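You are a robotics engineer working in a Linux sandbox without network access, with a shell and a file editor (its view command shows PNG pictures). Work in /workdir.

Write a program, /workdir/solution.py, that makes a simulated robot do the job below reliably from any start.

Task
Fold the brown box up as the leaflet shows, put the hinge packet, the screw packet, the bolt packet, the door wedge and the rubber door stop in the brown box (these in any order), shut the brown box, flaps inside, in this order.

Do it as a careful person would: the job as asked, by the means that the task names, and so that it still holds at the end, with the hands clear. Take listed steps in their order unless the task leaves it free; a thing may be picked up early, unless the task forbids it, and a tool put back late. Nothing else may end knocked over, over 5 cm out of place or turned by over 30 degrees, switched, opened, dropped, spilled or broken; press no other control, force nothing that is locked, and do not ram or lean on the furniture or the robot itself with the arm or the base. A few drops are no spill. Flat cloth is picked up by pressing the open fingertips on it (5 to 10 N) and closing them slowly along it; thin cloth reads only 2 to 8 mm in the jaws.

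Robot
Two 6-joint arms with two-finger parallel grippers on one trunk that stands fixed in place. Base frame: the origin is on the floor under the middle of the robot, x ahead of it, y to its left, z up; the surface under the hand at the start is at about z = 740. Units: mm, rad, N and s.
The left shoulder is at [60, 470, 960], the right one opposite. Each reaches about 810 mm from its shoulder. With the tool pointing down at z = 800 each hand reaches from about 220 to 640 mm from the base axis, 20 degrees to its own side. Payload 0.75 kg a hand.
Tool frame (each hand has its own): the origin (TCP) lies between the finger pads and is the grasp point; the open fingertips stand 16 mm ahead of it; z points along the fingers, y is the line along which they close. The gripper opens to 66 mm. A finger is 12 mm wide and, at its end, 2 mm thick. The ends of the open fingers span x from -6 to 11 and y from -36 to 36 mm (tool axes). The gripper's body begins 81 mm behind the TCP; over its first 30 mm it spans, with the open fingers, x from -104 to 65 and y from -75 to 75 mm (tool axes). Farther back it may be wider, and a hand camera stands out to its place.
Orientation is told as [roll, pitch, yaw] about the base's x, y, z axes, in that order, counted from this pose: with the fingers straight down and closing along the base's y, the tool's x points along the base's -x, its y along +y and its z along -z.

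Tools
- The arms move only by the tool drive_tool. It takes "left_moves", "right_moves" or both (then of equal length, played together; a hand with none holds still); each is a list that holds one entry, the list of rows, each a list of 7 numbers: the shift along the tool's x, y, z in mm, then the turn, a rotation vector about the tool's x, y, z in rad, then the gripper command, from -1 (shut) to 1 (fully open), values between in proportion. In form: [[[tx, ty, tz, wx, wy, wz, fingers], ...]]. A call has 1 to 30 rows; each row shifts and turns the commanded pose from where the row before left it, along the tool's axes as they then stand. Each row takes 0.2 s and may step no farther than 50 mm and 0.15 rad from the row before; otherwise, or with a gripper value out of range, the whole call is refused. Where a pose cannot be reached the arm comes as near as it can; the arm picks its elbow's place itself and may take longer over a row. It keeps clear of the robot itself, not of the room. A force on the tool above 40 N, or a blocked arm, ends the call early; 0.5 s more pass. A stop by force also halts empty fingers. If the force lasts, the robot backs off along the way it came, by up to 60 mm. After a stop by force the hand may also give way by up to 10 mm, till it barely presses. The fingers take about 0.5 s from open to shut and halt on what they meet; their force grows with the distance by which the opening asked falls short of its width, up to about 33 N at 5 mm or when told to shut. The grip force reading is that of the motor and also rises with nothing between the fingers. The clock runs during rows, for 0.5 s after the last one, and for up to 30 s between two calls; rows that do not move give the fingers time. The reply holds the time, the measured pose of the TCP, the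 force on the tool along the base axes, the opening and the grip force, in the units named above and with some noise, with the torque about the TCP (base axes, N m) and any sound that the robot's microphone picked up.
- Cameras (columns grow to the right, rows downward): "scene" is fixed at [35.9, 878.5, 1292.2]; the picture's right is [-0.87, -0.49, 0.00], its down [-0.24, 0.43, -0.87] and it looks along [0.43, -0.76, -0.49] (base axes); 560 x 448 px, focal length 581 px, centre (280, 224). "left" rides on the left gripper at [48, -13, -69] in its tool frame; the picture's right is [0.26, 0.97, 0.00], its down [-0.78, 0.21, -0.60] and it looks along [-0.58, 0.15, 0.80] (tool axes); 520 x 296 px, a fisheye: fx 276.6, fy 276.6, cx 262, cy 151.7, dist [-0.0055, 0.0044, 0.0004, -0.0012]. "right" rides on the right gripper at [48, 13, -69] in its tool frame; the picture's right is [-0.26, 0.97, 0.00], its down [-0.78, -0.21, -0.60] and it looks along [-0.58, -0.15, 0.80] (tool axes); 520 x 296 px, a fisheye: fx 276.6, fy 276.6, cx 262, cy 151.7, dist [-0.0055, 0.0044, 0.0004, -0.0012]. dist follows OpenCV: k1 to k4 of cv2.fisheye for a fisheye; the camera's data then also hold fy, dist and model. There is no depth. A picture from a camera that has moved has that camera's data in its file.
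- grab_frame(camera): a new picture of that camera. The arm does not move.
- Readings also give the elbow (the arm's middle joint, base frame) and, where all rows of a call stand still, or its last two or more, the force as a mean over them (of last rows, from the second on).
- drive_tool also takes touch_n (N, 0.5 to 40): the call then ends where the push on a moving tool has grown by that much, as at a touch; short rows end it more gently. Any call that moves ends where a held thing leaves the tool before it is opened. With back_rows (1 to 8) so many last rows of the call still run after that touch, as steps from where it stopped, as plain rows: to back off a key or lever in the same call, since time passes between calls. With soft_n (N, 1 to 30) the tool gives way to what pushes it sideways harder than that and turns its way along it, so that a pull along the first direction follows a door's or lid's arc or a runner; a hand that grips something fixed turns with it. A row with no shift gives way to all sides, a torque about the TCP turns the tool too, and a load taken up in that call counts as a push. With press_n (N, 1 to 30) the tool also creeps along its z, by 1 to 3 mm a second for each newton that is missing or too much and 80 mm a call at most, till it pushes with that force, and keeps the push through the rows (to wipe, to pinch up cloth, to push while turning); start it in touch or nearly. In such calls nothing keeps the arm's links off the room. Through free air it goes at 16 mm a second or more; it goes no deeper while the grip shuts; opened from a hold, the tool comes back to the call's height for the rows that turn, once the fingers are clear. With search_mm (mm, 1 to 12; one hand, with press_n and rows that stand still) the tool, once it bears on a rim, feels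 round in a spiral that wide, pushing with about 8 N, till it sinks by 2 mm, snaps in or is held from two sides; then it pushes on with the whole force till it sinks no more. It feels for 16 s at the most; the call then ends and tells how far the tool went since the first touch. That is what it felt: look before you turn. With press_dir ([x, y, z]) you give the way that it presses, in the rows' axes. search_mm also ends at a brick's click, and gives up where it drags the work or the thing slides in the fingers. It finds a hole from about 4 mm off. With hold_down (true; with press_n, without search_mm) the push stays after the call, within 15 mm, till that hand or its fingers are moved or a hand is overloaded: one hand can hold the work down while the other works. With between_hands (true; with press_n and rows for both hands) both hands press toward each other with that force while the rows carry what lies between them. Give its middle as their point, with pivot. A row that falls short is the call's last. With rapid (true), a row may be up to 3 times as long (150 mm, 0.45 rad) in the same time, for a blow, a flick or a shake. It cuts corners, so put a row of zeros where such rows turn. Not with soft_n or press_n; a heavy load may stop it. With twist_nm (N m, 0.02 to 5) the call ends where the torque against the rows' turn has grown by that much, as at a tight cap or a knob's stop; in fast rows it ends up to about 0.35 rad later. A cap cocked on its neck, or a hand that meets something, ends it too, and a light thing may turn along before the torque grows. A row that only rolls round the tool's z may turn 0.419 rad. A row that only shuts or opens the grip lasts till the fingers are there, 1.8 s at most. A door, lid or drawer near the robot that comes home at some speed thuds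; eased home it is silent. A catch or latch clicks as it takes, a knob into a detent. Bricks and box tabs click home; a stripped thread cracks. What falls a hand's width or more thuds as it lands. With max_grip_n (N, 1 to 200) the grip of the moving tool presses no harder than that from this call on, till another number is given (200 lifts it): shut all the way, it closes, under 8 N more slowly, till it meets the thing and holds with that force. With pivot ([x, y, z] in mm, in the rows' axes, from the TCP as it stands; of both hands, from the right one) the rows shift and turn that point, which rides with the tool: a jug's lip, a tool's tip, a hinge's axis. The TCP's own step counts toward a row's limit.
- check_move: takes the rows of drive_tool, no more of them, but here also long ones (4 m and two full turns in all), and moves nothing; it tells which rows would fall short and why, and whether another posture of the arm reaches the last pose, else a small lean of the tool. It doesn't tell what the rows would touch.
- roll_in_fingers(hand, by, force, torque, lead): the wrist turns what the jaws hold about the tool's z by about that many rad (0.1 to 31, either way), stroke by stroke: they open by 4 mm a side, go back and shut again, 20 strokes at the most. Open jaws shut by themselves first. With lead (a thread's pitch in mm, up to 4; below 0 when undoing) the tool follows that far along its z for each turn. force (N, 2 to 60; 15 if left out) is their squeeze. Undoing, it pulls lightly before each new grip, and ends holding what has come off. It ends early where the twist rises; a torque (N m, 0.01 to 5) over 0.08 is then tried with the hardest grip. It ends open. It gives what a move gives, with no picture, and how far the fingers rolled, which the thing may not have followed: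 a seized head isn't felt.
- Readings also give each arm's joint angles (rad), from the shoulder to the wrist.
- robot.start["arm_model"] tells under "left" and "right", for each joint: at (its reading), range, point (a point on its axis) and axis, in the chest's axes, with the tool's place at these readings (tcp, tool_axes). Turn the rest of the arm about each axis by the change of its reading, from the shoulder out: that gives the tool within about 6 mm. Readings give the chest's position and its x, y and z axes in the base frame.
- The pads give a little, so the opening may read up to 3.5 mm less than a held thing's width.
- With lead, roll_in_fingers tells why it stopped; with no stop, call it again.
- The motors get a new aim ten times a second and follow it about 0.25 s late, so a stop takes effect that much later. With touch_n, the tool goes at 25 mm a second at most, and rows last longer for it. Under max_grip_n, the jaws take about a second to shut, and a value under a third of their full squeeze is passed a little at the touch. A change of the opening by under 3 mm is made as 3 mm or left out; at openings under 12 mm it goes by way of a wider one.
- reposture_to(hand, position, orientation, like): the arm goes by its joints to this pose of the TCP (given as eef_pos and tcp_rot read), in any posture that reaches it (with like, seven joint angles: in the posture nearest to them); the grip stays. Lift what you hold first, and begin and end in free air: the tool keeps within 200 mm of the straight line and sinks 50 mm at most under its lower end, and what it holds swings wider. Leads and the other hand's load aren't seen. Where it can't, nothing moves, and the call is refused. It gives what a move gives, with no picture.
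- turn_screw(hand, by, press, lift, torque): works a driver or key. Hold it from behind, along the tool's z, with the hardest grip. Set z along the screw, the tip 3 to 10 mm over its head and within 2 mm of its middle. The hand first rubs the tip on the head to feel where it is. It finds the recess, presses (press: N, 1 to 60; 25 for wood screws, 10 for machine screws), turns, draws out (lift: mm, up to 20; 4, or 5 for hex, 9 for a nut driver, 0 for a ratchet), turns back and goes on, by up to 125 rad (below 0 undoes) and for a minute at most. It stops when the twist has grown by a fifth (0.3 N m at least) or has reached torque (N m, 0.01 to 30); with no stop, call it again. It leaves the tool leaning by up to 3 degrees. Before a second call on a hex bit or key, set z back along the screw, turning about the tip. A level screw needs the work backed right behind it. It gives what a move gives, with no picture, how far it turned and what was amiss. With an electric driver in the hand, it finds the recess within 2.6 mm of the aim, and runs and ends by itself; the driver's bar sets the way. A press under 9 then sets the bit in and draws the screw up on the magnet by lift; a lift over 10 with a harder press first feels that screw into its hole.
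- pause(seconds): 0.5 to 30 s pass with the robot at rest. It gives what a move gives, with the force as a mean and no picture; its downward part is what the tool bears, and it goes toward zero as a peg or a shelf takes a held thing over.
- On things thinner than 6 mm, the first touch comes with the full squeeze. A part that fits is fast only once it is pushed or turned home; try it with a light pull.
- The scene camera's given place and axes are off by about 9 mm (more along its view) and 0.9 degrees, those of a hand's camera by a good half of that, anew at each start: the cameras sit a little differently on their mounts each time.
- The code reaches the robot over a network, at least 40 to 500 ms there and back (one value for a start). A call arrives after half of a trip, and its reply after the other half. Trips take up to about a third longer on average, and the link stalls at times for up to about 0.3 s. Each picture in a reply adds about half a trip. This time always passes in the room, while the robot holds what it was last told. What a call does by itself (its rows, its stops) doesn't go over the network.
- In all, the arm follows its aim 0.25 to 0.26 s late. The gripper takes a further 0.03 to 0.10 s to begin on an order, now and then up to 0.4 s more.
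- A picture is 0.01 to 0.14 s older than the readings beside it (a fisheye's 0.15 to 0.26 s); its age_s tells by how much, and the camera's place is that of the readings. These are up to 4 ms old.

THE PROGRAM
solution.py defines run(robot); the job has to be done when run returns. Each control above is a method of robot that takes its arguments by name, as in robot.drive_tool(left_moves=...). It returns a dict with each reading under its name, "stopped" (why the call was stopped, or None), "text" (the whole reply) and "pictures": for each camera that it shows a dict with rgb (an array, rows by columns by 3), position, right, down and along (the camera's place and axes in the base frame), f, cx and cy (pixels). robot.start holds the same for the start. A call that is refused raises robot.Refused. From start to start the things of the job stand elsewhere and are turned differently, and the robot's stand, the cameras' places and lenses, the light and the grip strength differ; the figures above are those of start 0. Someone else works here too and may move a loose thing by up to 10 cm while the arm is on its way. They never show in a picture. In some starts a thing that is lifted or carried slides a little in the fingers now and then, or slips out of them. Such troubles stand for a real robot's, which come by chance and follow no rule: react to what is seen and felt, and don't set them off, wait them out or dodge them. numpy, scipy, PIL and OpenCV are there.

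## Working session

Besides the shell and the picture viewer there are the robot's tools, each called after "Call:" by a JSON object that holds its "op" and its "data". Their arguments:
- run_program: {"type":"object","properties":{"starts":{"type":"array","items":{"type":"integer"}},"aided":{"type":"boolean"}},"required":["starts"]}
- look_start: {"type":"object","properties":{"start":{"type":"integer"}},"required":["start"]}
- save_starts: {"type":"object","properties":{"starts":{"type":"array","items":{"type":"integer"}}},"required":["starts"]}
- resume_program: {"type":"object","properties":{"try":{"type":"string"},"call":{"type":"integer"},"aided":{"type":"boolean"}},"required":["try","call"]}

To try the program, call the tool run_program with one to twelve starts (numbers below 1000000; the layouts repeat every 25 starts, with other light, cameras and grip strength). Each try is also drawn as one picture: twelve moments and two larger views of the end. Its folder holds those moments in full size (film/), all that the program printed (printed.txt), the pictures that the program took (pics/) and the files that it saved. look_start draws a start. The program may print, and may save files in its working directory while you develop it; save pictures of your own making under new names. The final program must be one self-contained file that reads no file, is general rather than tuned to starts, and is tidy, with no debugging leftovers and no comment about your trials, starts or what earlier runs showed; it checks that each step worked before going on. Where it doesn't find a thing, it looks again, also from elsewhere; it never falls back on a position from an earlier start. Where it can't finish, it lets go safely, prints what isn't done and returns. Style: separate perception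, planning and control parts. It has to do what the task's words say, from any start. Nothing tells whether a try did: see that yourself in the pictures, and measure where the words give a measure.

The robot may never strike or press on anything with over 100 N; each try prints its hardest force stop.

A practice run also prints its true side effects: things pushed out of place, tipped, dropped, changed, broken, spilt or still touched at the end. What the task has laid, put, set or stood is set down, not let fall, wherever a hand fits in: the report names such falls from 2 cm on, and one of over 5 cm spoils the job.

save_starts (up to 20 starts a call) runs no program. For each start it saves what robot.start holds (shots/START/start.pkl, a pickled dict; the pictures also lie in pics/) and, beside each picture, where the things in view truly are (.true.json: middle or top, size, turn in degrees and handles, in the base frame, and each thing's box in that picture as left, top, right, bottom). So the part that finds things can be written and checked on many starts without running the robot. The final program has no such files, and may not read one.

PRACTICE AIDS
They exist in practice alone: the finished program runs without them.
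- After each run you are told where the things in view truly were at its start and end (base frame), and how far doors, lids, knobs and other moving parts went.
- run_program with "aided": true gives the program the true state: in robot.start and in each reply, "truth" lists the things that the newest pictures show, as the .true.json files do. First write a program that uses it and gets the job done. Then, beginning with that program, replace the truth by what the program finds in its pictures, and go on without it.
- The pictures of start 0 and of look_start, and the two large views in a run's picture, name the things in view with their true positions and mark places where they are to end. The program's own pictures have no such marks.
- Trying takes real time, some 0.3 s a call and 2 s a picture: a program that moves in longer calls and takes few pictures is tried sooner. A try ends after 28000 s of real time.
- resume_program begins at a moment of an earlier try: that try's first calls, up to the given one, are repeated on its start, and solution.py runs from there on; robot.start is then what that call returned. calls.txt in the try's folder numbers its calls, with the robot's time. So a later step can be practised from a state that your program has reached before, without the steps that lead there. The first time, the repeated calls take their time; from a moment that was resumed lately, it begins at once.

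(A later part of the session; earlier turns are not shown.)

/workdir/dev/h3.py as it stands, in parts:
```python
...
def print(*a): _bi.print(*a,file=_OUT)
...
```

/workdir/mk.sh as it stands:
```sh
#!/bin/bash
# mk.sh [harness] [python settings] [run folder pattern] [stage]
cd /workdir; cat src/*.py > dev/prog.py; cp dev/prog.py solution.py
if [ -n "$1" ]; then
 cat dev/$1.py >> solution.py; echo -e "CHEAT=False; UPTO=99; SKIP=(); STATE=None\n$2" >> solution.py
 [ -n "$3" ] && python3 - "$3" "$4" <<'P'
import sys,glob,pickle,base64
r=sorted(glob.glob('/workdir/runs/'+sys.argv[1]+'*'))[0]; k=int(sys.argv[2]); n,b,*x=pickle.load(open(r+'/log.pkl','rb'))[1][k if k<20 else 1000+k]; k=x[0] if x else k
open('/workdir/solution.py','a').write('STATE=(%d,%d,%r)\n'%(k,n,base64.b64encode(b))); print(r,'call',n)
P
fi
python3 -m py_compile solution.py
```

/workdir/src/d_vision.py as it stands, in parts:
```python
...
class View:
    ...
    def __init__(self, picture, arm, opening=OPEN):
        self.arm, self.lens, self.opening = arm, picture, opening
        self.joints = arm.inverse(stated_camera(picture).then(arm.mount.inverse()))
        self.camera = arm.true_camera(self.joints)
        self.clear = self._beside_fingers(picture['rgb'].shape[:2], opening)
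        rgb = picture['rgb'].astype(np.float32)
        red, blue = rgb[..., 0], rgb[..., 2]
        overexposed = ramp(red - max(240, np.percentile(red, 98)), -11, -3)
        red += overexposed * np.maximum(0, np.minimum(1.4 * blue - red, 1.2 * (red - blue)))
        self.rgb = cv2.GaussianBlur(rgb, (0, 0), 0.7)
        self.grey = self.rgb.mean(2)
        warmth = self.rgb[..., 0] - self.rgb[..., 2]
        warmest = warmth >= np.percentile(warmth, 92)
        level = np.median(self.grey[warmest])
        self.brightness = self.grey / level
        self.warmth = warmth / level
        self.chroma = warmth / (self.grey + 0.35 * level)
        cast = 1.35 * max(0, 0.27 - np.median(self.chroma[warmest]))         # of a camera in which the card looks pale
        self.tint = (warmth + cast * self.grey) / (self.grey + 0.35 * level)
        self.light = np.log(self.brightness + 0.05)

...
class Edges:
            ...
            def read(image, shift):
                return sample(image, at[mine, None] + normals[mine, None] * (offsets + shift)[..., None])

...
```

```bash
cd /workdir; cat dev/h3.py; cat src/a_head.py
```

```text
# ---------------- dev harness
import pickle as _pk, base64 as _b64, time as _time, traceback as _tb, zlib as _zl
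np.set_printoptions(precision=1,suppress=True,linewidth=200)
_S=dict(n=0,log=[],states={},T={},last=None,rows=0)
_OUT=open('out.txt','w',buffering=1); import builtins as _bi
def print(*a): _bi.print(*a,file=_OUT)
def _short(n): return ''.join(w[0] for w in n.split()).replace('lf','fl') if ' ' in n else n
def _truebox(things):
    A=[];B=[];ang={};yaw=None
    for t in things:
        n=t['name'].replace('brown box ','')
        if t['name']=='brown box': A.append((0,0));B.append(t['centre'][:2]); yaw=t['yaw']; tilt=t['tilt']
        if n in PANELS and 'now' in t: ang[n]=t['now']
    return (Pose.on_table(*B[0],yaw) if B else None),ang
class _Robot:
    def __init__(s,r): s.r=r; s.start=r.start; s.Refused=r.Refused
    def drive_tool(s,**k):
        if _time.time()-_S.setdefault('t0',_time.time())>3650: raise RuntimeError('too long')
        r=s.r.drive_tool(**k); _S['n']+=1; _S['rows']+=len((k.get('left_moves') or k['right_moves'])[0]); _S['t']=r['t']
        if r['stopped'] or r.get('heard'): print('   !',_S['n'],str(r['stopped'])[:110],r.get('heard'))
        if r.get('truth'): _S['truth']=r['truth']
        _S['log'].append(('d',_S['n'],{**{a:b for a,b in r.items() if a not in('pictures','text','truth')},'opt':{a:b for a,b in k.items() if 'moves' not in a},'st':{h.name:(tuple(h.goal),h.heading.copy(),h.bias.copy(),h.push_gain,h.arm.errors.copy()) for h in _S['job'].rig.hands if h.name+'_moves' in k}}))
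        if _S.get('k') in SPY:
            T=s.r.grab_frame(camera='scene').get('truth') or []; _S['n']+=1; b=[t for t in T if t['name']=='brown box']
            _S['log'].append(('s',_S['n'],' '.join(['%.0f,%.0f,%.0f y%.0f t%.0f'%(*t['centre'],t['yaw'],t['tilt']) for t in b]+['%s%.1f'%(_short(t['name'][10:]),t['now']) for t in T if 'now' in t and t['name'][10:] in SPY[_S['k']]])))
        return r
    def grab_frame(s,**k):
        r=s.r.grab_frame(**k); _S['n']+=1; _S['truth']=r.get('truth') or []; return r
    def __getattr__(s,a):
        _S['n']+=1; return getattr(s.r,a)
_loc=locate_box
def locate_box(view,box,doubts,shift):
    t=_time.process_time(); f=_loc(view,box,doubts,shift); D=doubts; doubts={h for o in doubts for h in o[0]}; tb,ang=_truebox(_S['truth']); e=''
    if tb: d=tb.origin[:2]-f.box.pose.origin[:2]; e='d%s %.0f'%(d.round(),wrap(tb.yaw-f.box.pose.yaw))
    A=' '.join('%s%s %.0f/%s'%('*'*(n in doubts),_short(n),f.box.angles.get(n,0),'%.0f'%ang[n] if n in ang else '?') for n in NAMES if n in doubts or (n in ang and abs(ang[n]-f.box.angles.get(n,0))>3.5))
    print(_S['n'],view.arm.name[0],'%.0f,%.0f,%.0f'%(*f.box.pose.origin[:2],f.box.pose.yaw),e,'s%.2f/%d'%(f.support,f.count),A)
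    _S['log'].append(('l',_S['n'],dict(pic=view.lens,arm=view.arm.name,errors=view.arm.errors.copy(),mount=tuple(view.arm.mount),box=(tuple(box.pose),box.angles),doubts=D,w=view.opening,clear=view.clear>0,shift=shift,truth=_S['truth'],fit=(tuple(f.box.pose),f.box.angles))))
    if CHEAT and tb:
        bad={n:ang[n] for n in ang if abs(ang[n]-f.box.angles.get(n,0))>7}
        if bad: f=f._replace(box=Box(f.box.pose,{**f.box.angles,**bad}))
        if np.linalg.norm(d)>14: f=f._replace(box=Box(tb,f.box.angles))
        f=f._replace(support=1,count=99)
    return f
_ff=find_fitting
def find_fitting(view,name,floor,on_card=False):
    f=_ff(view,name,floor,on_card); T={t['name']:t for t in _S['truth']}.get(name)
    if f: print(_S['n'],name[:6],'%.0f,%.0f,%.0f'%(*f.pose.origin[:2],f.pose.yaw),*((T['centre'][:2]-f.pose.origin[:2],round((T['yaw']-f.pose.yaw+90)%180-90)) if T else ()),'' if f.stance is STANCES[name][0] else 'SIDE',round(DEBUG[-1],2))
    _S['log'].append(('f',_S['n'],dict(pic=view.lens,arm=view.arm.name,errors=view.arm.errors.copy(),mount=tuple(view.arm.mount),name=name,floor=floor,truth=_S['truth'])))
    return f
def _plain(x):
    if isinstance(x,Fitting): return ('F',x.name,[s is x.stance for s in STANCES[x.name]].index(True),tuple(x.pose))
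    return x
def _dump(job):
    return _pk.dumps(dict(box=job.box and (tuple(job.box.pose),job.box.angles),near=job.near,holder=job.holder and job.holder.name,fit={k:_plain(v) for k,v in job.fittings.items()},packed={k:_plain(v) for k,v in job.packed.items()},clicks=job.rig.clicks,
      reply={k:v for k,v in job.rig.reply.items() if k not in('pictures','truth')},
      hands={h.name:(h.arm.errors,tuple(h.arm.mount),tuple(h.command),tuple(h.goal),(h.heading,h.bias,h.push_gain)) for h in job.rig.hands}))
def _load(robot,b):
    d=_pk.loads(b); robot.start={**robot.start,**d['reply']}
    class R: start={**robot.start,'pictures':{h:dict(position=[0,0,0],right=X,down=Y,along=UP) for h in('left','right')}}
    job=Job(R); job.rig.robot=robot
    job.box=Box(Pose(*d['box'][0]),d['box'][1]); job.near=d['near']; job.holder=d['holder'] and getattr(job.rig,d['holder']); job.packed={k:Fitting(k,STANCES[k][v[2]],Pose(*v[3])) for k,v in dict(d['packed']).items()}; job.rig.clicks=d['clicks']
    job.fittings={k:Fitting(k,STANCES[k][v[2]],Pose(*v[3])) for k,v in d['fit'].items()}
    for h in job.rig.hands:
        e,m,c,g,l=d['hands'][h.name]; h.arm.errors=e; h.arm.mount=Pose(*m); h.command=Pose(*c); h.goal=Goal(*g); h.heading,h.bias,h.push_gain=l
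    return job
_look=Job.look
def _look2(job,*a,**k):
    v=_look(job,*a,**k); _S['states'][1000+_S['n']]=(_S['n'],_dump(job),_S['k']); return v
Job.look=_look2
def run(robot):
    robot=_Robot(robot); t0=_time.time(); print('start',_time.strftime('%H:%M:%S'))
    if STATE: job=_load(robot,_b64.b64decode(STATE[2])); k0=STATE[0]; _S['n']=STATE[1]
    else: job=Job(robot); k0=0
    _S['job']=job; vary(job,robot)
    try:
        for k,(name,step) in list(enumerate(job.steps()))[k0:UPTO]:
            _S['k']=k; _S['states'][k]=(_S['n'],_dump(job),k); print('==',k,name,'call',_S['n'],'t',_S.get('t'),'real',round(_time.time()-t0),'cpu',round(_time.process_time()))
            if k not in SKIP: step()
        _S['states'][k+1]=(_S['n'],_dump(job),k+1)
        job.recover()
        print('== end call',_S['n'],'t',_S.get('t'),'real',round(_time.time()-t0),'cpu',round(_time.process_time()),'rows',_S['rows'])
    except Exception as e:
        print('FAILED',_S['n'],repr(e)); print(''.join(_tb.format_tb(e.__traceback__)[-3:]) if not isinstance(e,Trouble) else '')
        for c in ('scene','left','right'): robot.grab_frame(camera=c)
    _pk.dump((_S['log'],_S['states']),open('log.pkl','wb'))
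    _OUT.close()
def vary(job,robot): pass
def force_retries(job,robot):
    m=int(robot.start['left_eef_pos'][0])%4; print('mode',m); pt=plan_tuck; ff=follow_flap; c=[0]
    def tuck(arm,box):
        global TUCKED
        c[0]+=1; TUCKED=(72 if m==0 else 88) if c[0]==1 and m<2 else 108
        if c[0]==2 and m==1: raise Trouble('forced')
        return pt(arm,box)
    globals()['plan_tuck']=tuck
SPY={}; LIDS=('back wall','lid','lid flap','left lid wing','right lid wing'); WALLS=('front wall','wall top','inner wall')
"""Fold the cardboard box as its leaflet shows, pack the five door fittings and shut it.

The file has five parts: models (arm, box, fittings), perception, planning, control and the job.
Lengths are in mm, forces in N, hinge angles in degrees and joint angles in rad.
"""
import re
from collections import namedtuple
from itertools import cycle

import cv2
import numpy as np
from scipy.ndimage import map_coordinates
from scipy.optimize import least_squares, minimize
from scipy.spatial.transform import Rotation

# ======================================================================================
# Models
# ======================================================================================

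TABLE = 740.0
X, Y, UP = np.eye(3)


class Trouble(Exception):
    """A step did not go as planned."""


class OutOfReach(Trouble):
    """No way was found for an arm to make a move."""


def vec(*values):
    return np.array(values, float)


def unit(v):
    return np.asarray(v, float) / np.linalg.norm(v)


def sin(degrees):
    return np.sin(np.radians(degrees))


def cos(degrees):
    return np.cos(np.radians(degrees))


def wrap(degrees):
    return (degrees + 180) % 360 - 180


def rotation(rotvec):
    return cv2.Rodrigues(np.array(rotvec, float))[0]


def rotvec_of(matrix):
    return Rotation.from_matrix(matrix).as_rotvec()


def turn(axis, degrees):
    return rotation(unit(axis) * np.radians(degrees))


def tool_axes(along, closing):
    """Axes of a tool whose fingers point along one direction and close nearest to another."""
    z = unit(along)
    y = unit(closing - z * np.dot(closing, z))
    return np.column_stack([np.cross(y, z), y, z])


def rolled(axes):
    """The same grasp with the hand rolled by half a turn."""
    return axes * [-1, -1, 1]


class Pose(namedtuple('Pose', 'origin axes')):
    """A rigid placement."""

    @classmethod
    def on_table(cls, x, y, yaw):
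        return cls(vec(x, y, TABLE), turn(UP, yaw))

    @property
    def yaw(self):
        return np.degrees(np.arctan2(self.axes[1, 0], self.axes[0, 0]))

    def outward(self, points):
        return np.asarray(points, float) @ self.axes.T + self.origin

    def inward(self, points):
        return (np.asarray(points, float) - self.origin) @ self.axes

    def then(self, inner):
        return Pose(self.outward(inner.origin), self.axes @ inner.axes)

    def inverse(self):
        return Pose(-self.origin @ self.axes, self.axes.T)

    def nudged(self, step):
        """Shifted by step[:3] and turned by the rotation vector step[3:], both in its own axes."""
        return self.then(Pose(step[:3], rotation(step[3:])))


BASE = Pose(np.zeros(3), np.eye(3))
TIP = vec(3, 0, 16)             # the middle between the fingertips, in the tool frame
OPEN = 66.0
DOWN = tool_axes(-UP, Y)


def _about_y(angle):
    c, s = np.cos(angle), np.sin(angle)
    return np.array([[c, 0, s], [0, 1, 0], [-s, 0, c]])


def _about_z(angle):
    c, s = np.cos(angle), np.sin(angle)
    return np.array([[c, -s, 0], [s, c, 0], [0, 0, 1]])


class Arm:
    """Kinematics of one arm, with the errors of its readings and of its camera's mount."""

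    UPPER, FOREARM, HAND = vec(59.55, 0, 300), 300.0, 199.8
    LOWEST = vec(-3.054, -1.815, 0.035, -3.054, -1.8326, -3.054)
    HIGHEST = vec(3.054, 1.2217, 3.1067, 3.054, 2.199, 3.054)
    STIFFNESS = vec(75, 250, 220, 50, 50, 20)       # N m / rad

    def __init__(self, name):
        self.name, self.side = name, 1 if name == 'left' else -1
        self.shoulder = vec(60, 470 * self.side, 960)
        self.mount = None
        self.trunk = 181.0              # the least x to which the gripper's body may be sent
        self.errors = np.zeros(16)      # 6 joint offsets, 4 sags under gravity, 6 of the mount

    def chain(self, q):
        """The tool's pose, and a point on each joint's axis with its direction."""
        s = -self.side
        waist = _about_z(s * q[0])
        upper = waist @ _about_y(q[1])
        fore = upper @ _about_y(q[2])
        roll = fore @ _about_z(s * q[3])
        bend = roll @ _about_y(q[4])
        tool = bend @ _about_z(s * q[5])
        elbow = self.shoulder + upper @ self.UPPER
        wrist = elbow + fore[:, 2] * self.FOREARM
        points = np.array([self.shoulder, self.shoulder, elbow, wrist, wrist, wrist])
        axes = np.array([s * waist[:, 2], waist[:, 1], upper[:, 1], s * fore[:, 2], roll[:, 1], s * bend[:, 2]])
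        return Pose(wrist + tool[:, 2] * self.HAND, tool), points, axes

    def forward(self, q):
        return self.chain(q)[0]

    def jacobian(self, q):
        tool, points, axes = self.chain(q)
        return np.vstack([np.cross(axes, tool.origin - points).T, axes.T])

    def stretch(self, tool):
        """Distance from the shoulder to the wrist."""
        return np.linalg.norm(tool.origin - tool.axes[:, 2] * self.HAND - self.shoulder)

    def inverse(self, tool):
        """Joint angles for a tool pose; the arm stretched toward it if it is too far."""
        s = -self.side
        wrist = tool.origin - tool.axes[:, 2] * self.HAND - self.shoulder
        upper, crank = np.linalg.norm(self.UPPER), np.arctan2(self.UPPER[0], self.UPPER[2])
        elbow = np.arccos(np.clip((wrist @ wrist - upper ** 2 - self.FOREARM ** 2) / (2 * upper * self.FOREARM), -1, 1))
        waist = np.arctan2(wrist[1], wrist[0])
        lift = (np.arctan2(np.hypot(*wrist[:2]), wrist[2]) - crank
                - np.arctan2(self.FOREARM * np.sin(elbow), upper + self.FOREARM * np.cos(elbow)))
        m = (_about_z(waist) @ _about_y(lift + elbow + crank)).T @ tool.axes
        return vec(s * waist, lift, elbow + crank, s * np.arctan2(m[1, 2], m[0, 2]),
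                   np.arccos(np.clip(m[2, 2], -1, 1)), s * np.arctan2(m[2, 1], -m[2, 0]))

    def gravity(self, q):
        """Rough torques (N m) of the arm's own weight."""
        tool, points, axes = self.chain(q)
        shoulder, elbow, wrist = points[1:4]
        torque = np.zeros(6)
        for kg, centre, last in ((1.0, 0.3 * shoulder + 0.7 * elbow, 2), (0.8, (elbow + wrist) / 2, 3),
                                 (0.9, wrist + 80 * tool.axes[:, 2], 6)):
            lever = centre - points[:last]
            torque[:last] += 0.00981 * kg * (lever[:, 0] * axes[:last, 1] - lever[:, 1] * axes[:last, 0])
        return torque

    def misreading(self, q):
        """How far the true joint angles lie from the ones read."""
        return self.errors[:6] + np.r_[0, self.errors[6:10], 0] * self.gravity(q)

    def true_tool(self, q):
        return self.forward(q + self.misreading(q))

    def true_camera(self, q):
        return self.true_tool(q).then(self.mount.nudged(self.errors[10:]))

    def joints_for(self, tool):
        """The readings at which the tool truly has this pose."""
        q = self.inverse(tool)
        return q - self.misreading(q - self.errors[:6])

    def give(self, q, force, lever):
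        """How far the joints yield when a point at `lever` from the TCP pushes with a force."""
        return self.jacobian(q).T @ np.r_[force, np.cross(lever, force)] / 1000 / self.STIFFNESS
```

```bash
cd /workdir; sed -i '/^    DEBUG.append(misfit)$/d; /^DEBUG=\[\]$/d; s/self.arm, self.lens, self.opening = arm, picture, opening/self.arm, self.lens = arm, picture/' src/d_vision.py
sed -i 's/w=view.opening,//; s/,round(DEBUG\[-1\],2))/)/' dev/h3.py
./mk.sh; grep -n "DEBUG\|\.opening" solution.py | head -20; python3 -c "
import ast,sys
src=open('solution.py').read(); ast.parse(src); 
import importlib.util
s=importlib.util.spec_from_file_location('s','solution.py'); m=importlib.util.module_from_spec(s); s.loader.exec_module(m); print('ok',m.run)"; python3 -m pyflakes solution.py 2>&1 | head; diff <(cat dev/src_079/*.py) solution.py
```

```text
1598:        return Script(frame, frame.inward(goal.point), frame.axes.T @ goal.axes, goal.opening, goal.offset,
1610:        self.queue.append((self.arm.forward(q + give + self.lead + self.DROOP * load + self.bias), goal.opening))
1619:        start, end, opening = tool_of(self.goal), tool_of(goal), self.goal.opening
1631:                                 np.interp(k, (0, min(count, 4)), (opening, goal.opening))))
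1632:        if count or opening != goal.opening:
ok <function run at 0x7f5a0b96fa60>
python3.13: No module named pyflakes
399c399
<         self.arm, self.lens, self.opening = arm, picture, opening
---
>         self.arm, self.lens = arm, picture
410c410,411
<         level = np.median(self.grey[warmth >= np.percentile(warmth, 92)])
---
>         warmest = warmth >= np.percentile(warmth, 92)
>         level = np.median(self.grey[warmest])
413a415,416
>         cast = 1.35 * max(0, 0.27 - np.median(self.chroma[warmest]))         # of a camera in which the card looks pale
>         self.tint = (warmth + cast * self.grey) / (self.grey + 0.35 * level)
516c519
<                     * ramp(read(view.rgb[..., 1], -2), 205, 225) * ramp(read(view.chroma, -2), 0.08, 0.12)
---
>                     * ramp(read(view.rgb[..., 1], -2), 205, 225) * ramp(read(view.tint, -2), 0.08, 0.12)
520c523
<                     * ramp(np.minimum(read(view.chroma, -2.5), read(view.chroma, 2.5)), 0.12, 0.2)
---
>                     * ramp(np.minimum(read(view.tint, -2.5), read(view.tint, 2.5)), 0.12, 0.2)
780d782
<     DEBUG.append(misfit)
793d794
< DEBUG=[]
803c804
< TUCKED = 116                    # the angle at which the flap of the lid passes behind the front wall
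---
> TUCKED = 106                    # the angle at which the flap of the lid passes behind the front wall
965c966
< Flap = namedtuple('Flap', 'hinge outward length')
---
> Flap = namedtuple('Flap', 'hinge outward length double')       # `double`: it has two creases side by side
972c973
<         return Flap(vec(along, -132, 0), panel.outward, 49.0)
---
>         return Flap(vec(along, -132, 0), panel.outward, 49.0, True)
974c975
<     return Flap(hinge, panel.outward, ((panel.outline - hinge) @ panel.outward).max())
---
>     return Flap(hinge, panel.outward, ((panel.outline - hinge) @ panel.outward).max(), False)
1017c1018,1021
<     """Go on from a pinch: bend the flap, let go of it and lift the hand."""
---
>     """Go on from a pinch: bend the flap, let go of it and lift the hand.
> 
>     A double crease is pushed less toward the end, where a push along the flap would bend the outer crease.
>     """
1026c1030
<         script.to(**hand(tilt, opening, 8), pace=0.65)
---
>         script.to(**hand(tilt, opening, 8), force=script.last.force * (UP if flap.double and k > 4 else 1), pace=0.65)
2112c2116
<             if is_lying() and folds() < 45:
---
>             if is_lying() and folds() < next(least_folds):
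2133a2138,2139
>             if raised and self.angle('front wall') > 80:
>                 seat()
2143c2149
<         remedies, grips = cycle((seat, seat, lock_again)), cycle(GRIPS)
---
>         remedies, grips, least_folds = cycle((seat, seat, lock_again)), cycle(GRIPS), cycle((12, 45))
2199,2202c2205,2207
<         def look_at_flap(others):
<             """The lid lies against the finger that has pushed it, unless it is in one of the other states."""
<             def held():
<                 return {'back wall': 90, 'lid': lid_under(self.box.pose.inward(back.tool.outward(TIP))), 'lid flap': 66}
---
>         def held():
>             """The angles while the lid lies against the finger that has pushed it."""
>             return {'back wall': 90, 'lid': lid_under(self.box.pose.inward(back.tool.outward(TIP))), 'lid flap': 66}
2203a2209,2215
>         def hold_lid():
>             """Find the box anew, and let the lid come back if it is too low for its flap to swing in."""
>             self.expect(held())
>             look([{**held(), 'lid flap': flap} for flap in range(54, 79, 6)])
>             aim = 2 * NEARLY_SHUT - 90 - held()['lid']
>             if aim < NEARLY_SHUT - 3:
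>                 back.play(push_lid(back.script(self.box.pose), aim, aim, 1.5))
2205,2209d2216
<             look([{**held(), 'lid flap': flap} for flap in range(54, 79, 6)] + others)
<             if bent() < 164:
<                 self.expect(held())
<             elif bent() < 169:
<                 self.expect({'back wall': 88, 'lid': 77, 'lid flap': 70})
2212c2219
<             """From the nearly shut lid: guide the flap in, push the lid home, and see whether it stays there."""
---
>             """From the nearly shut lid: guide the flap in, push the lid home unless it jams, and let go of it."""
2222c2229
<             look_at_flap(lowered)
---
>             back.play(back.script().by(UP * 70, force=0 * UP))
2226,2227c2233,2234
<             sprung = self.angle('lid') > 22
<             if sprung:
---
>             lodged = bent() > 160                       # with the flap's edge on the front wall
>             if self.angle('lid') > 22:
2240,2244c2247,2251
<             look_at_flap(lowered if sprung else [])
<             for more in (0, 6, 12):
<                 if bent() < 169:
<                     tuck(TUCKED + more)
<             back.play(back.script().by(UP * 70, force=0 * UP))
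---
>             if lodged:
>                 self.expect({'back wall': 88, 'lid': 77, 'lid flap': 70})
>             else:
>                 hold_lid()
>             tuck(next(tucks))
2251a2259
>         tucks = cycle((TUCKED, TUCKED + 8, TUCKED - 8))
2253c2261
<         self.until(lambda: bent() > 172.5, lambda: press() if bent() > 168 else close(), 5, 'shutting the lid', look)
---
>         self.until(lambda: bent() > 172.5, lambda: press() if bent() > 168 else close(), 8, 'shutting the lid', look)
```

```bash
cd /workdir; sed -n 1,400p src/h_job.py
```

```text
# ======================================================================================
# The job
# ======================================================================================

# Where the box stands for each kind of work: x, and y toward the shoulder of the hand on its front wall's side.
AT_FRONT, FOR_BACK_EARS, AT_BACK, FOR_PACKING, FOR_SHUTTING = (395, 60), (382, -25), (395, -25), (385, 5), (400, 5)

# How far above the floor the fingertips squeeze the rolled wall, from one try to the next.
GRIPS = (0, 9, 13)

# Where each fitting goes in the box: how far toward the robot, how far to its right, and the turn of its length.
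PLACES = {'door wedge': (-26, 47, 0), 'rubber door stop': (56, 35, 90),
          'hinge packet': (-54, -19, 90), 'bolt packet': (1, -19, 90), 'screw packet': (55, -27, 90)}

# Spots that the hand cameras look at in search of the fittings: x, y toward the hand's side, and how the fingers close.
SURVEY = ((380, 360, Y), (540, 360, X), (420, 480, Y), (620, 280, X), (300, 360, Y), (660, 280, Y), (500, 320, X),
          (340, 0, Y), (500, 560, Y), (500, 40, Y), (300, 440, Y), (700, 400, Y), (450, 280, -X), (540, 120, X), (330, 120, Y))


class Job:
    """The steps of the task. Each looks at what it has done and tries again where that falls short."""

    def __init__(self, robot):
        self.rig = Rig(robot)
        self._box = None
        self.near = 1                   # the sign of the box's side that faces the robot
        self.holder = None              # the hand that holds the box still
        self.fittings = {}              # those that are still to be packed, as last seen
        self.placed = {}                # those that the fingers have set down in the box, with their poses in its frame
        self.packed = {}                # likewise those that have then been found to lie well

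    @property
    def box(self):
        return self._box

    @box.setter
    def box(self, box):
        self._box, self.rig.obstacle = box, room_taken(box)

    @property
    def front(self):
        """The hand on the front wall's side."""
        return self.rig.hands[self.near < 0]

    @property
    def back(self):
        return self.rig.hands[self.near > 0]

    def other(self, hand):
        return self.rig.hands[hand is self.rig.left]

    def angle(self, hinge):
        return self.box.angles.get(hinge, 0.0)

    def expect(self, angles):
        self.box = Box(self.box.pose, {**self.box.angles, **angles})

    def station(self, place):
        return Pose.on_table(place[0], place[1] * self.near, 90 + 90 * self.near)

    # ---- Moving about

    def rise(self, hand, height):
        lift = height - hand.goal.point[2]
        if lift > 0:
            inward = unit((hand.arm.shoulder - hand.goal.point) * (1, 1, 0)) * max(0, hand.arm.stretch(tool_of(hand.goal)) - 550)
            hand.play(hand.script().by(UP * min(lift, 45)).by(UP * max(0, lift - 45) + inward))

    def park(self, hand):
        rest = vec(340, 400 * hand.arm.side, 970)
        if np.linalg.norm(hand.goal.point - rest) > 1:
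            self.rise(hand, TABLE + 70)
            hand.play(Script(BASE, rest, DOWN))

    def use(self, hand):
        """Get the other hand out of the way, unless it holds the box."""
        if self.other(hand) is not self.holder:
            self.park(self.other(hand))
        return hand

    def let_go(self, hand):
        """Stop pushing, open the fingers and back off along them."""
        script = hand.script().by(UP * 2, force=0 * UP, rows=3).to(rows=2)
        cramped = hand is self.holder or self.packed
        script.to(opening=np.clip(hand.reading('width') + 12, 36, OPEN) if cramped else OPEN, rows=3)
        hand.play(script.by(UP * 8, pace=0.2).by(unit(UP - script.last.axes[:, 2]) * 60).call())
        hand.carrying = 0.0
        if hand is self.holder:
            self.holder = None

    def release(self):
        if self.holder:
            self.let_go(self.holder)

    def hold(self, hand, script):
        self.use(hand)
        self.holder = hand
        hand.play(script)

    def recover(self):
        """After a mishap: both hands off the work and out of the way."""
        for hand in self.rig.hands:
            hand.queue = []
            tip = hand.tool.outward(TIP)
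            if tip[2] < max(TABLE + 70, headroom(self.rig.obstacle, tip)) or hand is self.holder:
                self.let_go(hand)
        self.holder = None
        for hand in self.rig.hands:
            self.park(hand)

    def attempt(self, act, what, recheck=None):
        """Try an action; after a mishap `recheck` finds out how things stand."""
        try:
            act()
        except Trouble as trouble:
            print(f'{what}: {trouble}')
            self.recover()
            if recheck:
                recheck()

    def until(self, done, act, tries, what, recheck=None):
        """Repeat an action till its aim is reached."""
        for _ in range(tries):
            if done():
                return
            self.attempt(act, what, recheck)
        if not done():
            raise Trouble(what + ' did not succeed')

    def fold(self, hand, hinge, least, act, tries):
        """Work on a crease till it stays at an angle; `least` gives that angle for each try, the last for all further."""
        aims = list(np.atleast_1d(least))

        def next_try():
            if len(aims) > 1:
                aims.pop(0)
            act()

        def recheck():
            middle = Shape(self.box.angles).places[hinge].outward(PANELS[hinge].outline).mean(0)
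            self.look(hand, middle * (0.6, 0.8, 0), PANELS[hinge].outward, [between(hinge, -40 * ('ear' in hinge), 110)])

        self.until(lambda: self.angle(hinge) > aims[0], next_try, tries, 'folding the ' + hinge, recheck)

    # ---- Seeing the box

    def view(self, hand, frame, target, axes, distance, both_rolls=True):
        self.use(hand)
        hand.play(plan_look(hand.arm, frame, vec(*target), axes, distance, hand.joints[5] / 2, both_rolls))
        view = hand.view()
        if self.holder and self.holder is not hand:
            view.hide(self.holder.tool, self.holder.reading('width'))
        return view

    def look(self, hand, target, closing=X, doubts=(), along=-UP):
        """Find the box and the angles in doubt; look from farther off if it is not where it should be.

        A hand that leans has its camera on the lower side, from where heights show best.
        """
        for distance, shift in ((280, 24), (360, 48), (420, 130)):
            axes = tool_axes(along, closing)
            view = self.view(hand, self.box.pose, target, rolled(axes) if axes[2, 0] > 0.2 else axes, distance, abs(axes[2, 0]) < 0.2)
            fit = locate_box(view, self.box, doubts, shift)
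            if fit.support > 0.7 and fit.count > 25:
                self.box = fit.box
                return view
            closing = np.cross(UP, closing)
        raise Trouble('the box is not to be seen')

    def calibrate(self):
        """Find the blank, and by looking at it from many sides how both arms misread their poses."""
        self.rig.together({hand: Script(BASE, (340, 400 * hand.arm.side, 970), DOWN) for hand in self.rig.hands})
        calibration = Calibration([hand.arm for hand in self.rig.hands])
        for hand in self.rig.hands:
            for x, y in ((350, 30), (400, 120), (400, -60)):
                view = self.view(hand, BASE, (x, y * hand.arm.side, TABLE), DOWN, 400)
                fit = track_flat_blank(view, calibration.blank, 56) if calibration.blank else None
                if not fit or fit.support < 0.75:
                    fit = find_flat_blank(view)
                if fit.support > 0.75 and fit.count > 60:
                    calibration.add(view, fit)
                    break
            else:
                raise Trouble('the flat box is not to be seen')
            for count, script in enumerate(plan_calibration(hand.arm, calibration.blank, 8)):
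                hand.adopt()
                hand.play(script)
                view = hand.view()
                fit = track_flat_blank(view, calibration.blank, 42 if count < 4 else 21)
                if fit.support > 0.75 and fit.count > 35:
                    calibration.add(view, fit)
            calibration.add_fingertips(hand.arm)
            hand.adopt()
        self.box = Box(calibration.blank, {})
        self.near = 1 if abs(self.box.pose.yaw) > 90 else -1

    # ---- Folding

    def arrange(self, place, hand, plan=lambda box: None):
        """Drag the box to a station, or as near to it as lets a plan be carried out, unless it stands well."""
        def works(pose):
            return is_possible(plan, Box(pose, self.box.angles))

        spots = {shift: self.station((place[0] + shift, place[1])) for shift in range(-30, 37, 6)}
        for _ in range(3):
            off = spots[0].inverse().then(self.box.pose)
            at_station = abs(off.origin[0]) < 32 and abs(off.origin[1]) < 22 and abs(off.yaw) < 6
            if at_station and works(self.box.pose):
                return
            good = {shift for shift, spot in spots.items() if works(spot)}
            if at_station and not good:
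                return
            self.release()
            best = min(list(spots)[1:-1], key=lambda shift: abs(shift) - 100 * (shift in good)
                       - 30 * len(good & {shift - 6, shift + 6}))
            for dragger in (hand, self.other(hand)):
                try:
                    script = plan_drag(dragger.arm, self.box, spots[best])
                    break
                except OutOfReach:
                    continue
            else:
                return
            self.use(dragger).play(script)
            self.box = Box(spots[best], self.box.angles)
            self.look(hand, (0, -30 if hand is self.front else 110, 0))

    def stroke(self, hand, flap, angle, peak):
        """One stroke on a flap that lies on the table or leans over it; returns how far it was bent."""
        pinch = plan_pinch(hand.arm, self.box.pose, flap, angle, peak)
        self.use(hand).play(pinch)
        stand = stand_for(flap, angle)
        if angle < 33:
            stand = np.clip(hand.reading('width') + 0.5 - reach_of(flap, angle), stand - 7, stand + 5)
        hand.play(add_stroke(hand.script(self.box.pose), flap, angle, stand, peak))
        return sum(crease_stroke(flap.length, angle, stand, peak), [])[-1][1]

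    def crease(self, hand, hinge, along, peak, place=None):
        """A stroke on a flap, with the box at a station if one is given, and a look at the result."""
        flap = flap_of(hinge, along)
        if place:
            self.arrange(place, hand, lambda box: plan_pinch(hand.arm, box.pose, flap, max(0, self.angle(hinge)), peak))
        angle = max(0, self.angle(hinge))
        rest = max(angle, rest_after(self.stroke(hand, flap, angle, peak)))
        self.expect({hinge: rest})
        self.look(hand, flap.hinge, flap.outward, [between(hinge, max(0, angle - 10), rest + 15)],
                  -UP - flap.outward * 0.3 * (rest < 55))

    def crease_first_side(self):
        """Work on whichever side can be reached where the blank lies."""
        for side in sorted((self.near, -self.near), key=lambda side: -round(self.angle(sided('side', side)) / 10)):
            for hand, along in sorted(((self.front, -60), (self.back, 60)), key=lambda choice: np.linalg.norm(
                    self.box.pose.outward(Y * choice[1]) - choice[0].arm.shoulder)):
                try:
                    return self.crease(hand, sided('side', side), along, 160)
                except OutOfReach:
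                    continue
        raise OutOfReach('no side of the blank can be reached')

    def raise_sides(self):
        hand, helper = self.front, self.back
        sides = [sided('side', side) for side in (self.near, -self.near)]

        def overbend(name):
            """The ears meet the flat walls on the way and are left splayed."""
            def plan(box):
                return plan_overbend(hand.arm, box.pose, flap_of(name, -30), self.angle(name))

            self.arrange(AT_FRONT, hand, plan)
            if not self.holder:
                self.hold(helper, plan_hold(helper.arm, self.box.pose, 150, Y * 0.4))
                self.look(hand, (0, -40, 0))
            hand.play(plan(self.box))
            ears = [name.replace('side', ear) for ear in ('front ear', 'back ear')]
            self.expect({name: 87, **dict.fromkeys(ears, self.angle(ears[0]) - 15)})
            options = [{**side, **dict.fromkeys(ears, ear)} for side in between(name, 70, 100) for ear in (-15, -28, -40)]
            self.look(hand, (0, -40, 0), doubts=[options])
            if self.angle(name) < 82:
                self.look(hand, flap_of(name, -30).hinge * 0.8, Y, [options])

        self.until(lambda: max(map(self.angle, sides)) > 60, self.crease_first_side, 12, 'raising a side',
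                   lambda: self.look(hand, (0, 0, 0), doubts=[between(name, 0, 80) for name in sides]))
        for name in sides:
            self.fold(hand, name, 60, lambda: self.crease(hand, name, -60, 160, AT_FRONT), 12)
        for name in sides:
            self.fold(hand, name, (82, 80, 77), lambda: overbend(name), 4)
        self.release()

    def fold_ears(self, end):
        """The two ears at the back (1) or at the front (-1)."""
        hand, place = (self.back, FOR_BACK_EARS) if end > 0 else (self.front, AT_FRONT)
        helper = self.other(hand)

        def fold(side, name):
            self.arrange(place, hand, lambda box: plan_ear(hand.arm, box, side, end, 168))
            if not self.holder:
                self.hold(helper, plan_hold(helper.arm, self.box.pose, -35 if end > 0 else 150, -Y * 0.4 * end))
                self.look(hand, (0, 80 * end, 10))
            hand.play(plan_ear(hand.arm, self.box, side, end, 168))
            self.expect({name: 86})
            self.look(hand, (0, 80 * end, 10), doubts=[between(name, -40, 115)])

        for side in (self.near, -self.near):
            name = sided('back ear' if end > 0 else 'front ear', side)
            self.fold(hand, name, (78, 78, 72), lambda: fold(side, name), 5)
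        self.release()

    def roll_front_wall(self):
        hand, helper = self.front, self.back
        hinges = ('front wall', 'wall top', 'inner wall')
        rolled_up = dict(zip(hinges, (90, 87, 93)))

        def folds():
            return self.angle('wall top') + self.angle('inner wall')

        def look_at_top():
            options = [dict(zip(hinges, (0, total * 0.8, total * 0.2))) for total in range(0, 76, 3)]
            self.look(hand, (0, -140, 0), X, [options], -UP + Y * 0.3)

        def crease():
            flap = flap_of('wall top', 0)
            self.arrange(AT_FRONT, hand, lambda box: plan_pinch(hand.arm, box.pose, flap, 0, 130))
            self.stroke(hand, flap, max(0, folds()), 130)
            look_at_top()

        def look_at_wall(lean=0.0):
            options = [dict(zip(hinges, (wall, total * share, total * (1 - share)))) for wall in range(0, 61, 10)
                       for total, share in ((20, 0.8), (40, 0.8), (55, 0.7), (70, 0.7), (85, 0.6), (100, 0.5), (115, 0.45))
                       if total > 50 or not wall]
            self.look(hand, (0, -70 - 80 * lean, 25), X, [[rolled_up] + options], -UP + Y * lean)

        def lock(raised):
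            width = 23
            for _ in range(3):
                self.use(hand).play(rock_wall(hand.script(self.box.pose), width, raised))
                width = hand.reading('width')
                if width > 31:
                    raise Trouble('the inner wall has jammed between the fingers')
                if width < 11:
                    break
            hand.play(leave_wall(hand.script(self.box.pose), raised))
            self.expect(rolled_up)
            look_at_wall()

        def is_lying():
            return self.angle('front wall') < 15

        def roll():
            if is_lying() and folds() < next(least_folds):
                crease()
            self.arrange(AT_FRONT, hand, lambda box: plan_roll(hand.arm, box.pose, 25))
            self.hold(helper, plan_hold(helper.arm, self.box.pose, 35, Y * 0.6, 36))
            self.look(hand, (0, -130, 0))
            if is_lying():
                hand.play(plan_crimp(hand.arm, self.box.pose, folds()))
                if hand.reading('width') > 3.6:
                    hand.play(crimp_again(hand.script(self.box.pose)))
                hand.play(lift_by_top(hand.script(self.box.pose)))
                self.expect(dict(zip(hinges, (27, 50, 20))))
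                look_at_wall(0.5)
            if is_lying():
                raise Trouble('the front wall has not come up')
            hand.play(plan_roll(hand.arm, self.box.pose, self.angle('front wall')))
            for _ in range(3):
                if hand.miss[2] > 4:
                    hand.play(hand.script().to(force=hand.goal.force - 4 * UP).to())
            raised = next(grips)
            hand.play(take_wall(hand.script(self.box.pose), raised))
            self.release()
            lock(raised)
            if raised and self.angle('front wall') > 80:
                seat()

        def seat():
            self.use(hand).play(plan_press(hand.arm, self.box.pose, vec(0, -78, 52), 18))
            look_at_wall()

        def lock_again():
            hand.play(plan_straddle(hand.arm, self.box.pose))
            lock(0)

        remedies, grips, least_folds = cycle((seat, seat, lock_again)), cycle(GRIPS), cycle((12, 45))
        for _ in range(2):
            self.attempt(crease, 'creasing the top of the front wall', look_at_top)
        self.until(lambda: self.angle('front wall') > 80 and self.rig.clicks >= 2,
                   lambda: next(remedies)() if self.angle('front wall') > 80 else roll(), 12,
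                   'rolling the front wall till its tabs click home', look_at_wall)

    def fold_lid_flaps(self):
        for name, along, peak, least in ((sided('lid wing', self.near), 24, 175, (90, 90, 90, 90, 90, 90, 86)),
                                         (sided('lid wing', -self.near), 34, 175, (90, 90, 90, 90, 90, 90, 90, 90, 86)),
                                         ('lid flap', 0, 128, 58)):
            self.fold(self.back, name, least, lambda: self.crease(self.back, name, along, peak, AT_BACK), 12)

    def steady(self):
        self.hold(self.front, plan_steady(self.front.arm, self.box, self.near))

    def look_at_lid(self):
```

```bash
cd /workdir; sed -n 400,744p src/h_job.py
```

```text
    def look_at_lid(self):
        """With the lid anywhere between lying and upright."""
        options = [{'back wall': wall, 'lid': lid} for wall in range(0, 61, 5) for lid in range(0, wall + 1, 8)]
        self.look(self.front, (0, 60, 40), X, [options])

    def raise_back_wall(self):
        def lift():
            self.arrange(FOR_SHUTTING, self.front, lambda box: plan_break_back_wall(self.back.arm, box, self.near))
            if not self.holder:
                self.steady()
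                self.look(self.back, (0, 190, 0))
            self.back.play(plan_break_back_wall(self.back.arm, self.box, self.near))
            self.expect({'back wall': 22})
            self.look(self.back, (0, 170, 40), doubts=[between('back wall', 0, 50)])

        def stand_up():
            if not self.holder:
                self.arrange(FOR_SHUTTING, self.front)
                self.steady()
            script = push_lid(plan_raise_lid(self.back.arm, self.box, 112).call(), 112, 45, 0)
            self.back.play(script.by(Y * 50).by(UP * 60))
            self.expect({'back wall': 38, 'lid': 6})
            self.release()
            self.look_at_lid()

        self.until(lambda: self.angle('back wall') > 14, lift, 4, 'lifting the lid', self.look_at_lid)
        self.until(lambda: self.angle('back wall') + self.angle('lid') > 33, stand_up, 3, 'raising the back wall', self.look_at_lid)

    def shut(self):
        front, back = self.front, self.back
        lowered = [{'back wall': 88, 'lid': lid, 'lid flap': 88} for lid in range(78, 97, 2)]
        ajar = [{'back wall': wall, 'lid': lid, 'lid flap': 55}
                for wall in (35, 45, 55, 70) for lid in range(wall - 35, wall + 11, 6)]

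        def bent():
            return self.angle('back wall') + self.angle('lid')

        def look(*doubts):
            self.look(front, (0, -60, 30), X, doubts or [lowered + ajar, between('lid flap', 20, 90)], back_ray(-62))

        def held():
            """The angles while the lid lies against the finger that has pushed it."""
            return {'back wall': 90, 'lid': lid_under(self.box.pose.inward(back.tool.outward(TIP))), 'lid flap': 66}

        def hold_lid():
            """Find the box anew, and let the lid come back if it is too low for its flap to swing in."""
            self.expect(held())
            look([{**held(), 'lid flap': flap} for flap in range(54, 79, 6)])
            aim = 2 * NEARLY_SHUT - 90 - held()['lid']
            if aim < NEARLY_SHUT - 3:
                back.play(push_lid(back.script(self.box.pose), aim, aim, 1.5))
            self.expect(held())

        def tuck(tucked):
            """From the nearly shut lid: guide the flap in, push the lid home unless it jams, and let go of it."""
            entered = NEARLY_SHUT + 12
            front.play(plan_tuck(front.arm, self.box, tucked))
            self.rig.together({front: follow_flap(front.script(self.box.pose), self.box, tucked, entered),
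                               back: push_lid(back.script(self.box.pose), NEARLY_SHUT, entered, 4)})
            front.play(front.script(self.box.pose).by((0, -12, 4), force=0 * UP, pace=0.3).by((0, -50, 40)))
            end = entered if back.miss[2] > 8 else 181
            if end > entered:
                back.play(push_lid(back.script(self.box.pose), entered, end, 8).to(rows=2))
            back.play(push_lid(back.script(self.box.pose).to(force=0 * UP), end, NEARLY_SHUT - 2, 1.5))
            back.play(back.script().by(UP * 70, force=0 * UP))

        def close():
            self.arrange(FOR_SHUTTING, front)
            lodged = bent() > 160                       # with the flap's edge on the front wall
            if self.angle('lid') > 22:
                leaning = min(92 + self.angle('lid'), NEARLY_SHUT)
                self.hold(front, plan_fence(front.arm, self.box))
                back.play(plan_raise_bent_lid(back.arm, self.box, leaning))
                front.play(front.script(self.box.pose).by((0, -50, 10)).to((0, -150, 130)))
            else:
                leaning = 124
                self.steady()
                back.play(plan_raise_lid(back.arm, self.box, leaning))
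                self.release()
                front.play(Script(self.box.pose, (0, -150, 130), from_the_front(45)))
            back.play(push_lid(back.script(self.box.pose), leaning, NEARLY_SHUT, 3))
            self.holder = back
            if lodged:
                self.expect({'back wall': 88, 'lid': 77, 'lid flap': 70})
            else:
                hold_lid()
            tuck(next(tucks))
            self.holder = None
            look()

        def press():
            self.use(front).play(plan_press(front.arm, self.box.pose, vec(0, -55, 55), 12))
            look()

        tucks = cycle((TUCKED, TUCKED + 8, TUCKED - 8))
        self.look_at_lid()
        self.until(lambda: bent() > 172.5, lambda: press() if bent() > 168 else close(), 8, 'shutting the lid', look)

    # ---- The fittings

    def hand_for(self, fitting):
        return min(self.rig.hands, key=lambda hand: np.linalg.norm(fitting.pose.origin - hand.arm.shoulder))

    def sight(self, view, name):
        """A fitting as it lies on the table, on the floor of the box or on another one in there."""
        fitting = find_fitting(view, name, TABLE + CARD)
        if fitting or self.angle('front wall') < 80:
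            return fitting
        inside = (find_fitting(view, name, floor, name in self.placed) for floor in (TABLE + CARD, TABLE + 22))
        return next((each for each in inside if each and self.is_inside(each)), None)

    def survey(self, names):
        """Look over the table till the named fittings are found."""
        missing = set(names)
        for name in names:
            self.fittings.pop(name, None)
        for x, y, closing in SURVEY:
            for hand in self.rig.hands:
                if any((name in PACKETS) == (hand is self.rig.left) for name in missing) or (missing and y < 200):
                    view = self.view(hand, BASE, (x, y * hand.arm.side, TABLE), tool_axes(-UP, closing), 380)
                    for name in list(missing):
                        fitting = self.sight(view, name)
                        if fitting:
                            self.fittings[name] = fitting
                            missing.remove(name)
        if missing:
            raise Trouble('not to be seen: ' + ', '.join(sorted(missing)))

    def examine(self, name):
        """Take a close look at a fitting, and look for it anew if it has gone."""
        for _ in range(3):
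            if name not in self.fittings:
                self.survey([name])
            known = self.fittings.pop(name)
            hand = self.hand_for(known)
            for distance in (170, 300):
                view = self.view(hand, BASE, known.pose.origin + UP * 10, tool_axes(-UP, known.pose.axes[:, 1]), distance)
                fitting = self.sight(view, name)
                if fitting:
                    self.fittings[name] = fitting
                    if np.linalg.norm(fitting.pose.origin - known.pose.origin) < 40:
                        return fitting
                    break
        raise Trouble(f'the {name} is not to be seen from close by')

    def others(self, name):
        """The corners of all other fittings."""
        return ([fitting.corners for fitting in self.fittings.values() if fitting.name != name]
                + [self.box.pose.outward(fitting.corners) for fitting in self.packed.values()])

    def is_inside(self, fitting):
        x, y, _ = self.box.pose.inward(fitting.corners).T
        return np.abs(x).max() < SIDE_X + 4 and -END_Y < y.min() and y.max() < END_Y + 2

    def lies_well(self, fitting):
        """Whether a fitting is on the floor of the box, clear of where the lid's flap and wings come down."""
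        x, y, z = self.box.pose.inward(fitting.corners).T
        return np.abs(x).max() < 90 and -66 < y.min() and y.max() < 75 and z.min() < 10

    def set_down(self, hand, script, leeway):
        """Carry what the hand holds to where a script ends, and let go of it unless it is too high by over `leeway`."""
        self.rise(hand, script.goals[-1].point[2] + 36)
        hand.play(script)
        if hand.reading('width') < hand.carrying - 9:
            raise Slipped('the fitting is no longer in the fingers')
        if hand.miss[2] > leeway:
            raise Trouble('the fitting has landed on something')
        opening, hand.carrying = min(OPEN, hand.carrying + 9), 0.0
        hand.play(hand.script().to(opening=opening, rows=3).by(UP * 25, pace=0.4).by(UP * 50))

    def transfer(self, fitting, targets, height, lean, leeway=12):
        """Pick a fitting up and set it down in one of the target poses."""
        name, hand = fitting.name, self.hand_for(fitting)
        obstacles = self.others(name) + (walls_of(self.box) if self.is_inside(fitting) else [])
        move = plan_transfer(hand.arm, fitting, targets, obstacles, height, lean)
        hand.play(move.pick)
        if hand.miss[2] > 7:
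            raise Trouble('a finger has landed on something')
        hand.play(hand.script().grip())
        if abs(hand.reading('width') - move.width + 2) > 6:
            raise Trouble(f'the {name} is not in the fingers')
        hand.carrying = move.width
        try:
            self.set_down(hand, move.place, leeway)
        except Slipped:
            self.fittings[name] = fitting._replace(pose=Pose(vec(*hand.tool.origin[:2], TABLE), fitting.pose.axes))
            raise
        except Trouble:
            self.set_down(hand, move.put_back, np.inf)
            raise
        self.fittings[name] = fitting._replace(pose=move.target)

    def slide(self, fitting, shift):
        self.hand_for(fitting).play(plan_draw(self.hand_for(fitting).arm, fitting, shift))
        self.fittings[fitting.name] = fitting._replace(pose=Pose(fitting.pose.origin + shift, fitting.pose.axes))

    def draw_near(self, fitting):
        """Slide a fitting that cannot be taken where it lies toward the middle of the hand's reach."""
        way = unit((vec(400, 430 * self.hand_for(fitting).arm.side, 0) - fitting.pose.origin) * (1, 1, 0))
        obstacles = self.others(fitting.name) + [footprint(self.box)]
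        shifts = [turn(UP, angle) @ way * length for length in (110, 70) for angle in (0, 20, -20, 40, -40)]

        def room(shift):
            swept = np.vstack([fitting.corners + shift / 3, fitting.corners + shift])
            return min(20, *(gap(swept, obstacle) for obstacle in obstacles))

        self.slide(fitting, max(shifts, key=room))
        self.examine(fitting.name)

    def work_zone(self):
        """Where the blank and the hands will be during the folding."""
        flat = [self.box.pose] + [self.station(place) for place in (AT_FRONT, AT_BACK)]
        return np.vstack([*(footprint(Box(pose, {})) for pose in flat),
                          self.station(AT_FRONT).outward([(-20, -215, 0), (20, -215, 0)])])

    def set_aside(self, fitting, zone):
        """Move a fitting to a free spot outside a zone, from where it is easily packed."""
        side, others = self.hand_for(fitting).arm.side, self.others(fitting.name)
        spots = [Pose.on_table(x, y * side, yaw) for x in range(300, 541, 20) for y in range(320, 541, 20)
                 for yaw in ((90, -90) if fitting.name in PACKETS else (0, 180))]

        def cost(spot):
            corners = fitting._replace(pose=spot).corners
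            room = min(gap(corners, zone) - 10, *(gap(corners, other) for other in others))
            return 30 * max(0, 40 - room) + np.linalg.norm(spot.origin - fitting.pose.origin)

        try:
            self.transfer(fitting, sorted(spots, key=cost)[:2], 62 if self.is_inside(fitting) else 40, 40)
        except OutOfReach:
            self.draw_near(fitting)

    def places_for(self, fitting, pose):
        """Both ways for a fitting to lie in the box: at its own place, or as near to it as the others leave room."""
        def place(x, y, yaw):
            return Pose(vec(x * self.near, 3 + y * self.near, 2 * CARD), turn(UP, yaw))

        def cost(spot):
            corners = fitting._replace(pose=place(*spot)).corners
            beyond = max(np.abs(corners[:, 0]).max() - 88, np.abs(corners[:, 1] - 2).max() - 64)
            room = min((gap(corners, other.corners) for other in self.packed.values()), default=9)
            room_left = min((gap(corners, other.corners) for other in reserved), default=9)
            return (50 * (max(0, beyond) + max(0, 5 - room)) + 20 * max(0, 8 - room_left)
                    + np.linalg.norm(np.subtract(spot, own) * (1, 1, 0.2)))

        own = PLACES[fitting.name]
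        reserved = [Fitting(name, STANCES[name][0], place(*spot)) for name, spot in PLACES.items()
                    if name != fitting.name and name not in self.packed]
        spots = [np.add(own, (x, y, 0)) for x in range(-6, 7, 2) for y in range(-6, 7, 2)]
        if min(map(cost, spots)) > 250:
            spots += [(x, y, yaw) for x in range(-72, 73, 6) for y in range(-48, 49, 6) for yaw in (0, 90)]
        x, y, yaw = min(spots, key=cost)
        return [pose.then(place(x, y, yaw + flip)) for flip in (0, 180)]

    def plan_packing(self, fitting, pose):
        return plan_transfer(self.hand_for(fitting).arm, fitting, self.places_for(fitting, pose), [], 62, 15)

    def clear_table(self):
        """Move the fittings that are in the way of the folding, or that could not be packed from where they lie."""
        zone, tries = self.work_zone(), dict.fromkeys(STANCES, 0)

        def is_ready(name):
            fitting = self.fittings.get(name)
            if not fitting or gap(fitting.corners, zone) < 28:
                return False
            return tries[name] > 2 or is_possible(self.plan_packing, fitting, self.station((FOR_PACKING[0] - 18, FOR_PACKING[1])))

        def move(name):
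            tries[name] += 1
            self.set_aside(self.examine(name), zone)

        self.survey(list(STANCES))
        for name in sorted(STANCES, key=lambda name: -gap(self.fittings[name].corners, zone)):
            self.until(lambda: is_ready(name), lambda: move(name), 8, f'moving the {name} aside')
        self.look(self.front, (0, 0, 0))

    def pack(self):
        tries = dict.fromkeys(PLACES, 0)

        def note(fitting):
            """Count a fitting as packed if it lies well, or is at least inside and cannot be set right."""
            self.packed.pop(fitting.name, None)
            self.fittings[fitting.name] = fitting
            if self.lies_well(fitting) or (tries[fitting.name] > 5 and self.is_inside(fitting)):
                self.packed[fitting.name] = in_box_frame(self.fittings.pop(fitting.name))

        def find(name):
            """Where a fitting is. One that is seen nowhere else lies where the fingers felt it land in the box."""
            try:
                return self.examine(name)
            except Trouble:
                if name not in self.placed:
                    raise
                print(f'the {name} cannot be made out where it was set down in the box')
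                return self.placed[name]._replace(pose=self.box.pose.then(self.placed[name].pose))

        def in_box_frame(fitting):
            return fitting._replace(pose=self.box.pose.inverse().then(fitting.pose))

        def put_next():
            name = min((name for name in PLACES if name not in self.packed), key=lambda name: tries[name] // 4)
            tries[name] += 1
            known = self.fittings.get(name)
            self.arrange(FOR_PACKING, self.front, lambda box: known and self.plan_packing(known, box.pose))
            fitting = find(name)
            note(fitting)
            if name in self.packed:
                return
            places = self.places_for(fitting, self.box.pose)
            self.placed.pop(name, None)
            try:
                self.transfer(fitting, places, 62, 15, leeway=12 if tries[name] < 3 else 24)
                self.placed[name] = in_box_frame(self.fittings[name])
            except OutOfReach:
                if not self.is_inside(fitting):
                    return self.set_aside(fitting, footprint(self.box))
                self.slide(fitting, (places[0].origin - fitting.pose.origin) * (1, 1, 0))
            view = self.look(self.hand_for(fitting), (0, 0, 15), Y)
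            for seen in filter(None, [self.sight(view, each) for each in (name, *self.packed)]):
                note(seen)

        self.until(lambda: len(self.packed) == len(PLACES), put_next, 22, 'packing the fittings', self.look_at_lid)

    def steps(self):
        return [('find the box', self.calibrate),
                ('make room for folding', self.clear_table),
                ('raise the sides', self.raise_sides),
                ('fold the back ears in', lambda: self.fold_ears(1)),
                ('fold the front ears in', lambda: self.fold_ears(-1)),
                ('roll the front wall', self.roll_front_wall),
                ('fold the wings and the flap of the lid', self.fold_lid_flaps),
                ('raise the back wall and the lid', self.raise_back_wall),
                ('put the fittings in the box', self.pack),
                ('shut the box', self.shut)]


def run(robot):
    job = Job(robot)
    steps = job.steps()
    try:
        while steps:
            steps[0][1]()
            steps.pop(0)
    except (Trouble, robot.Refused) as trouble:
        print(f'Stopped: {trouble}. Not done: ' + '; '.join(name for name, _ in steps))
    job.recover()
```

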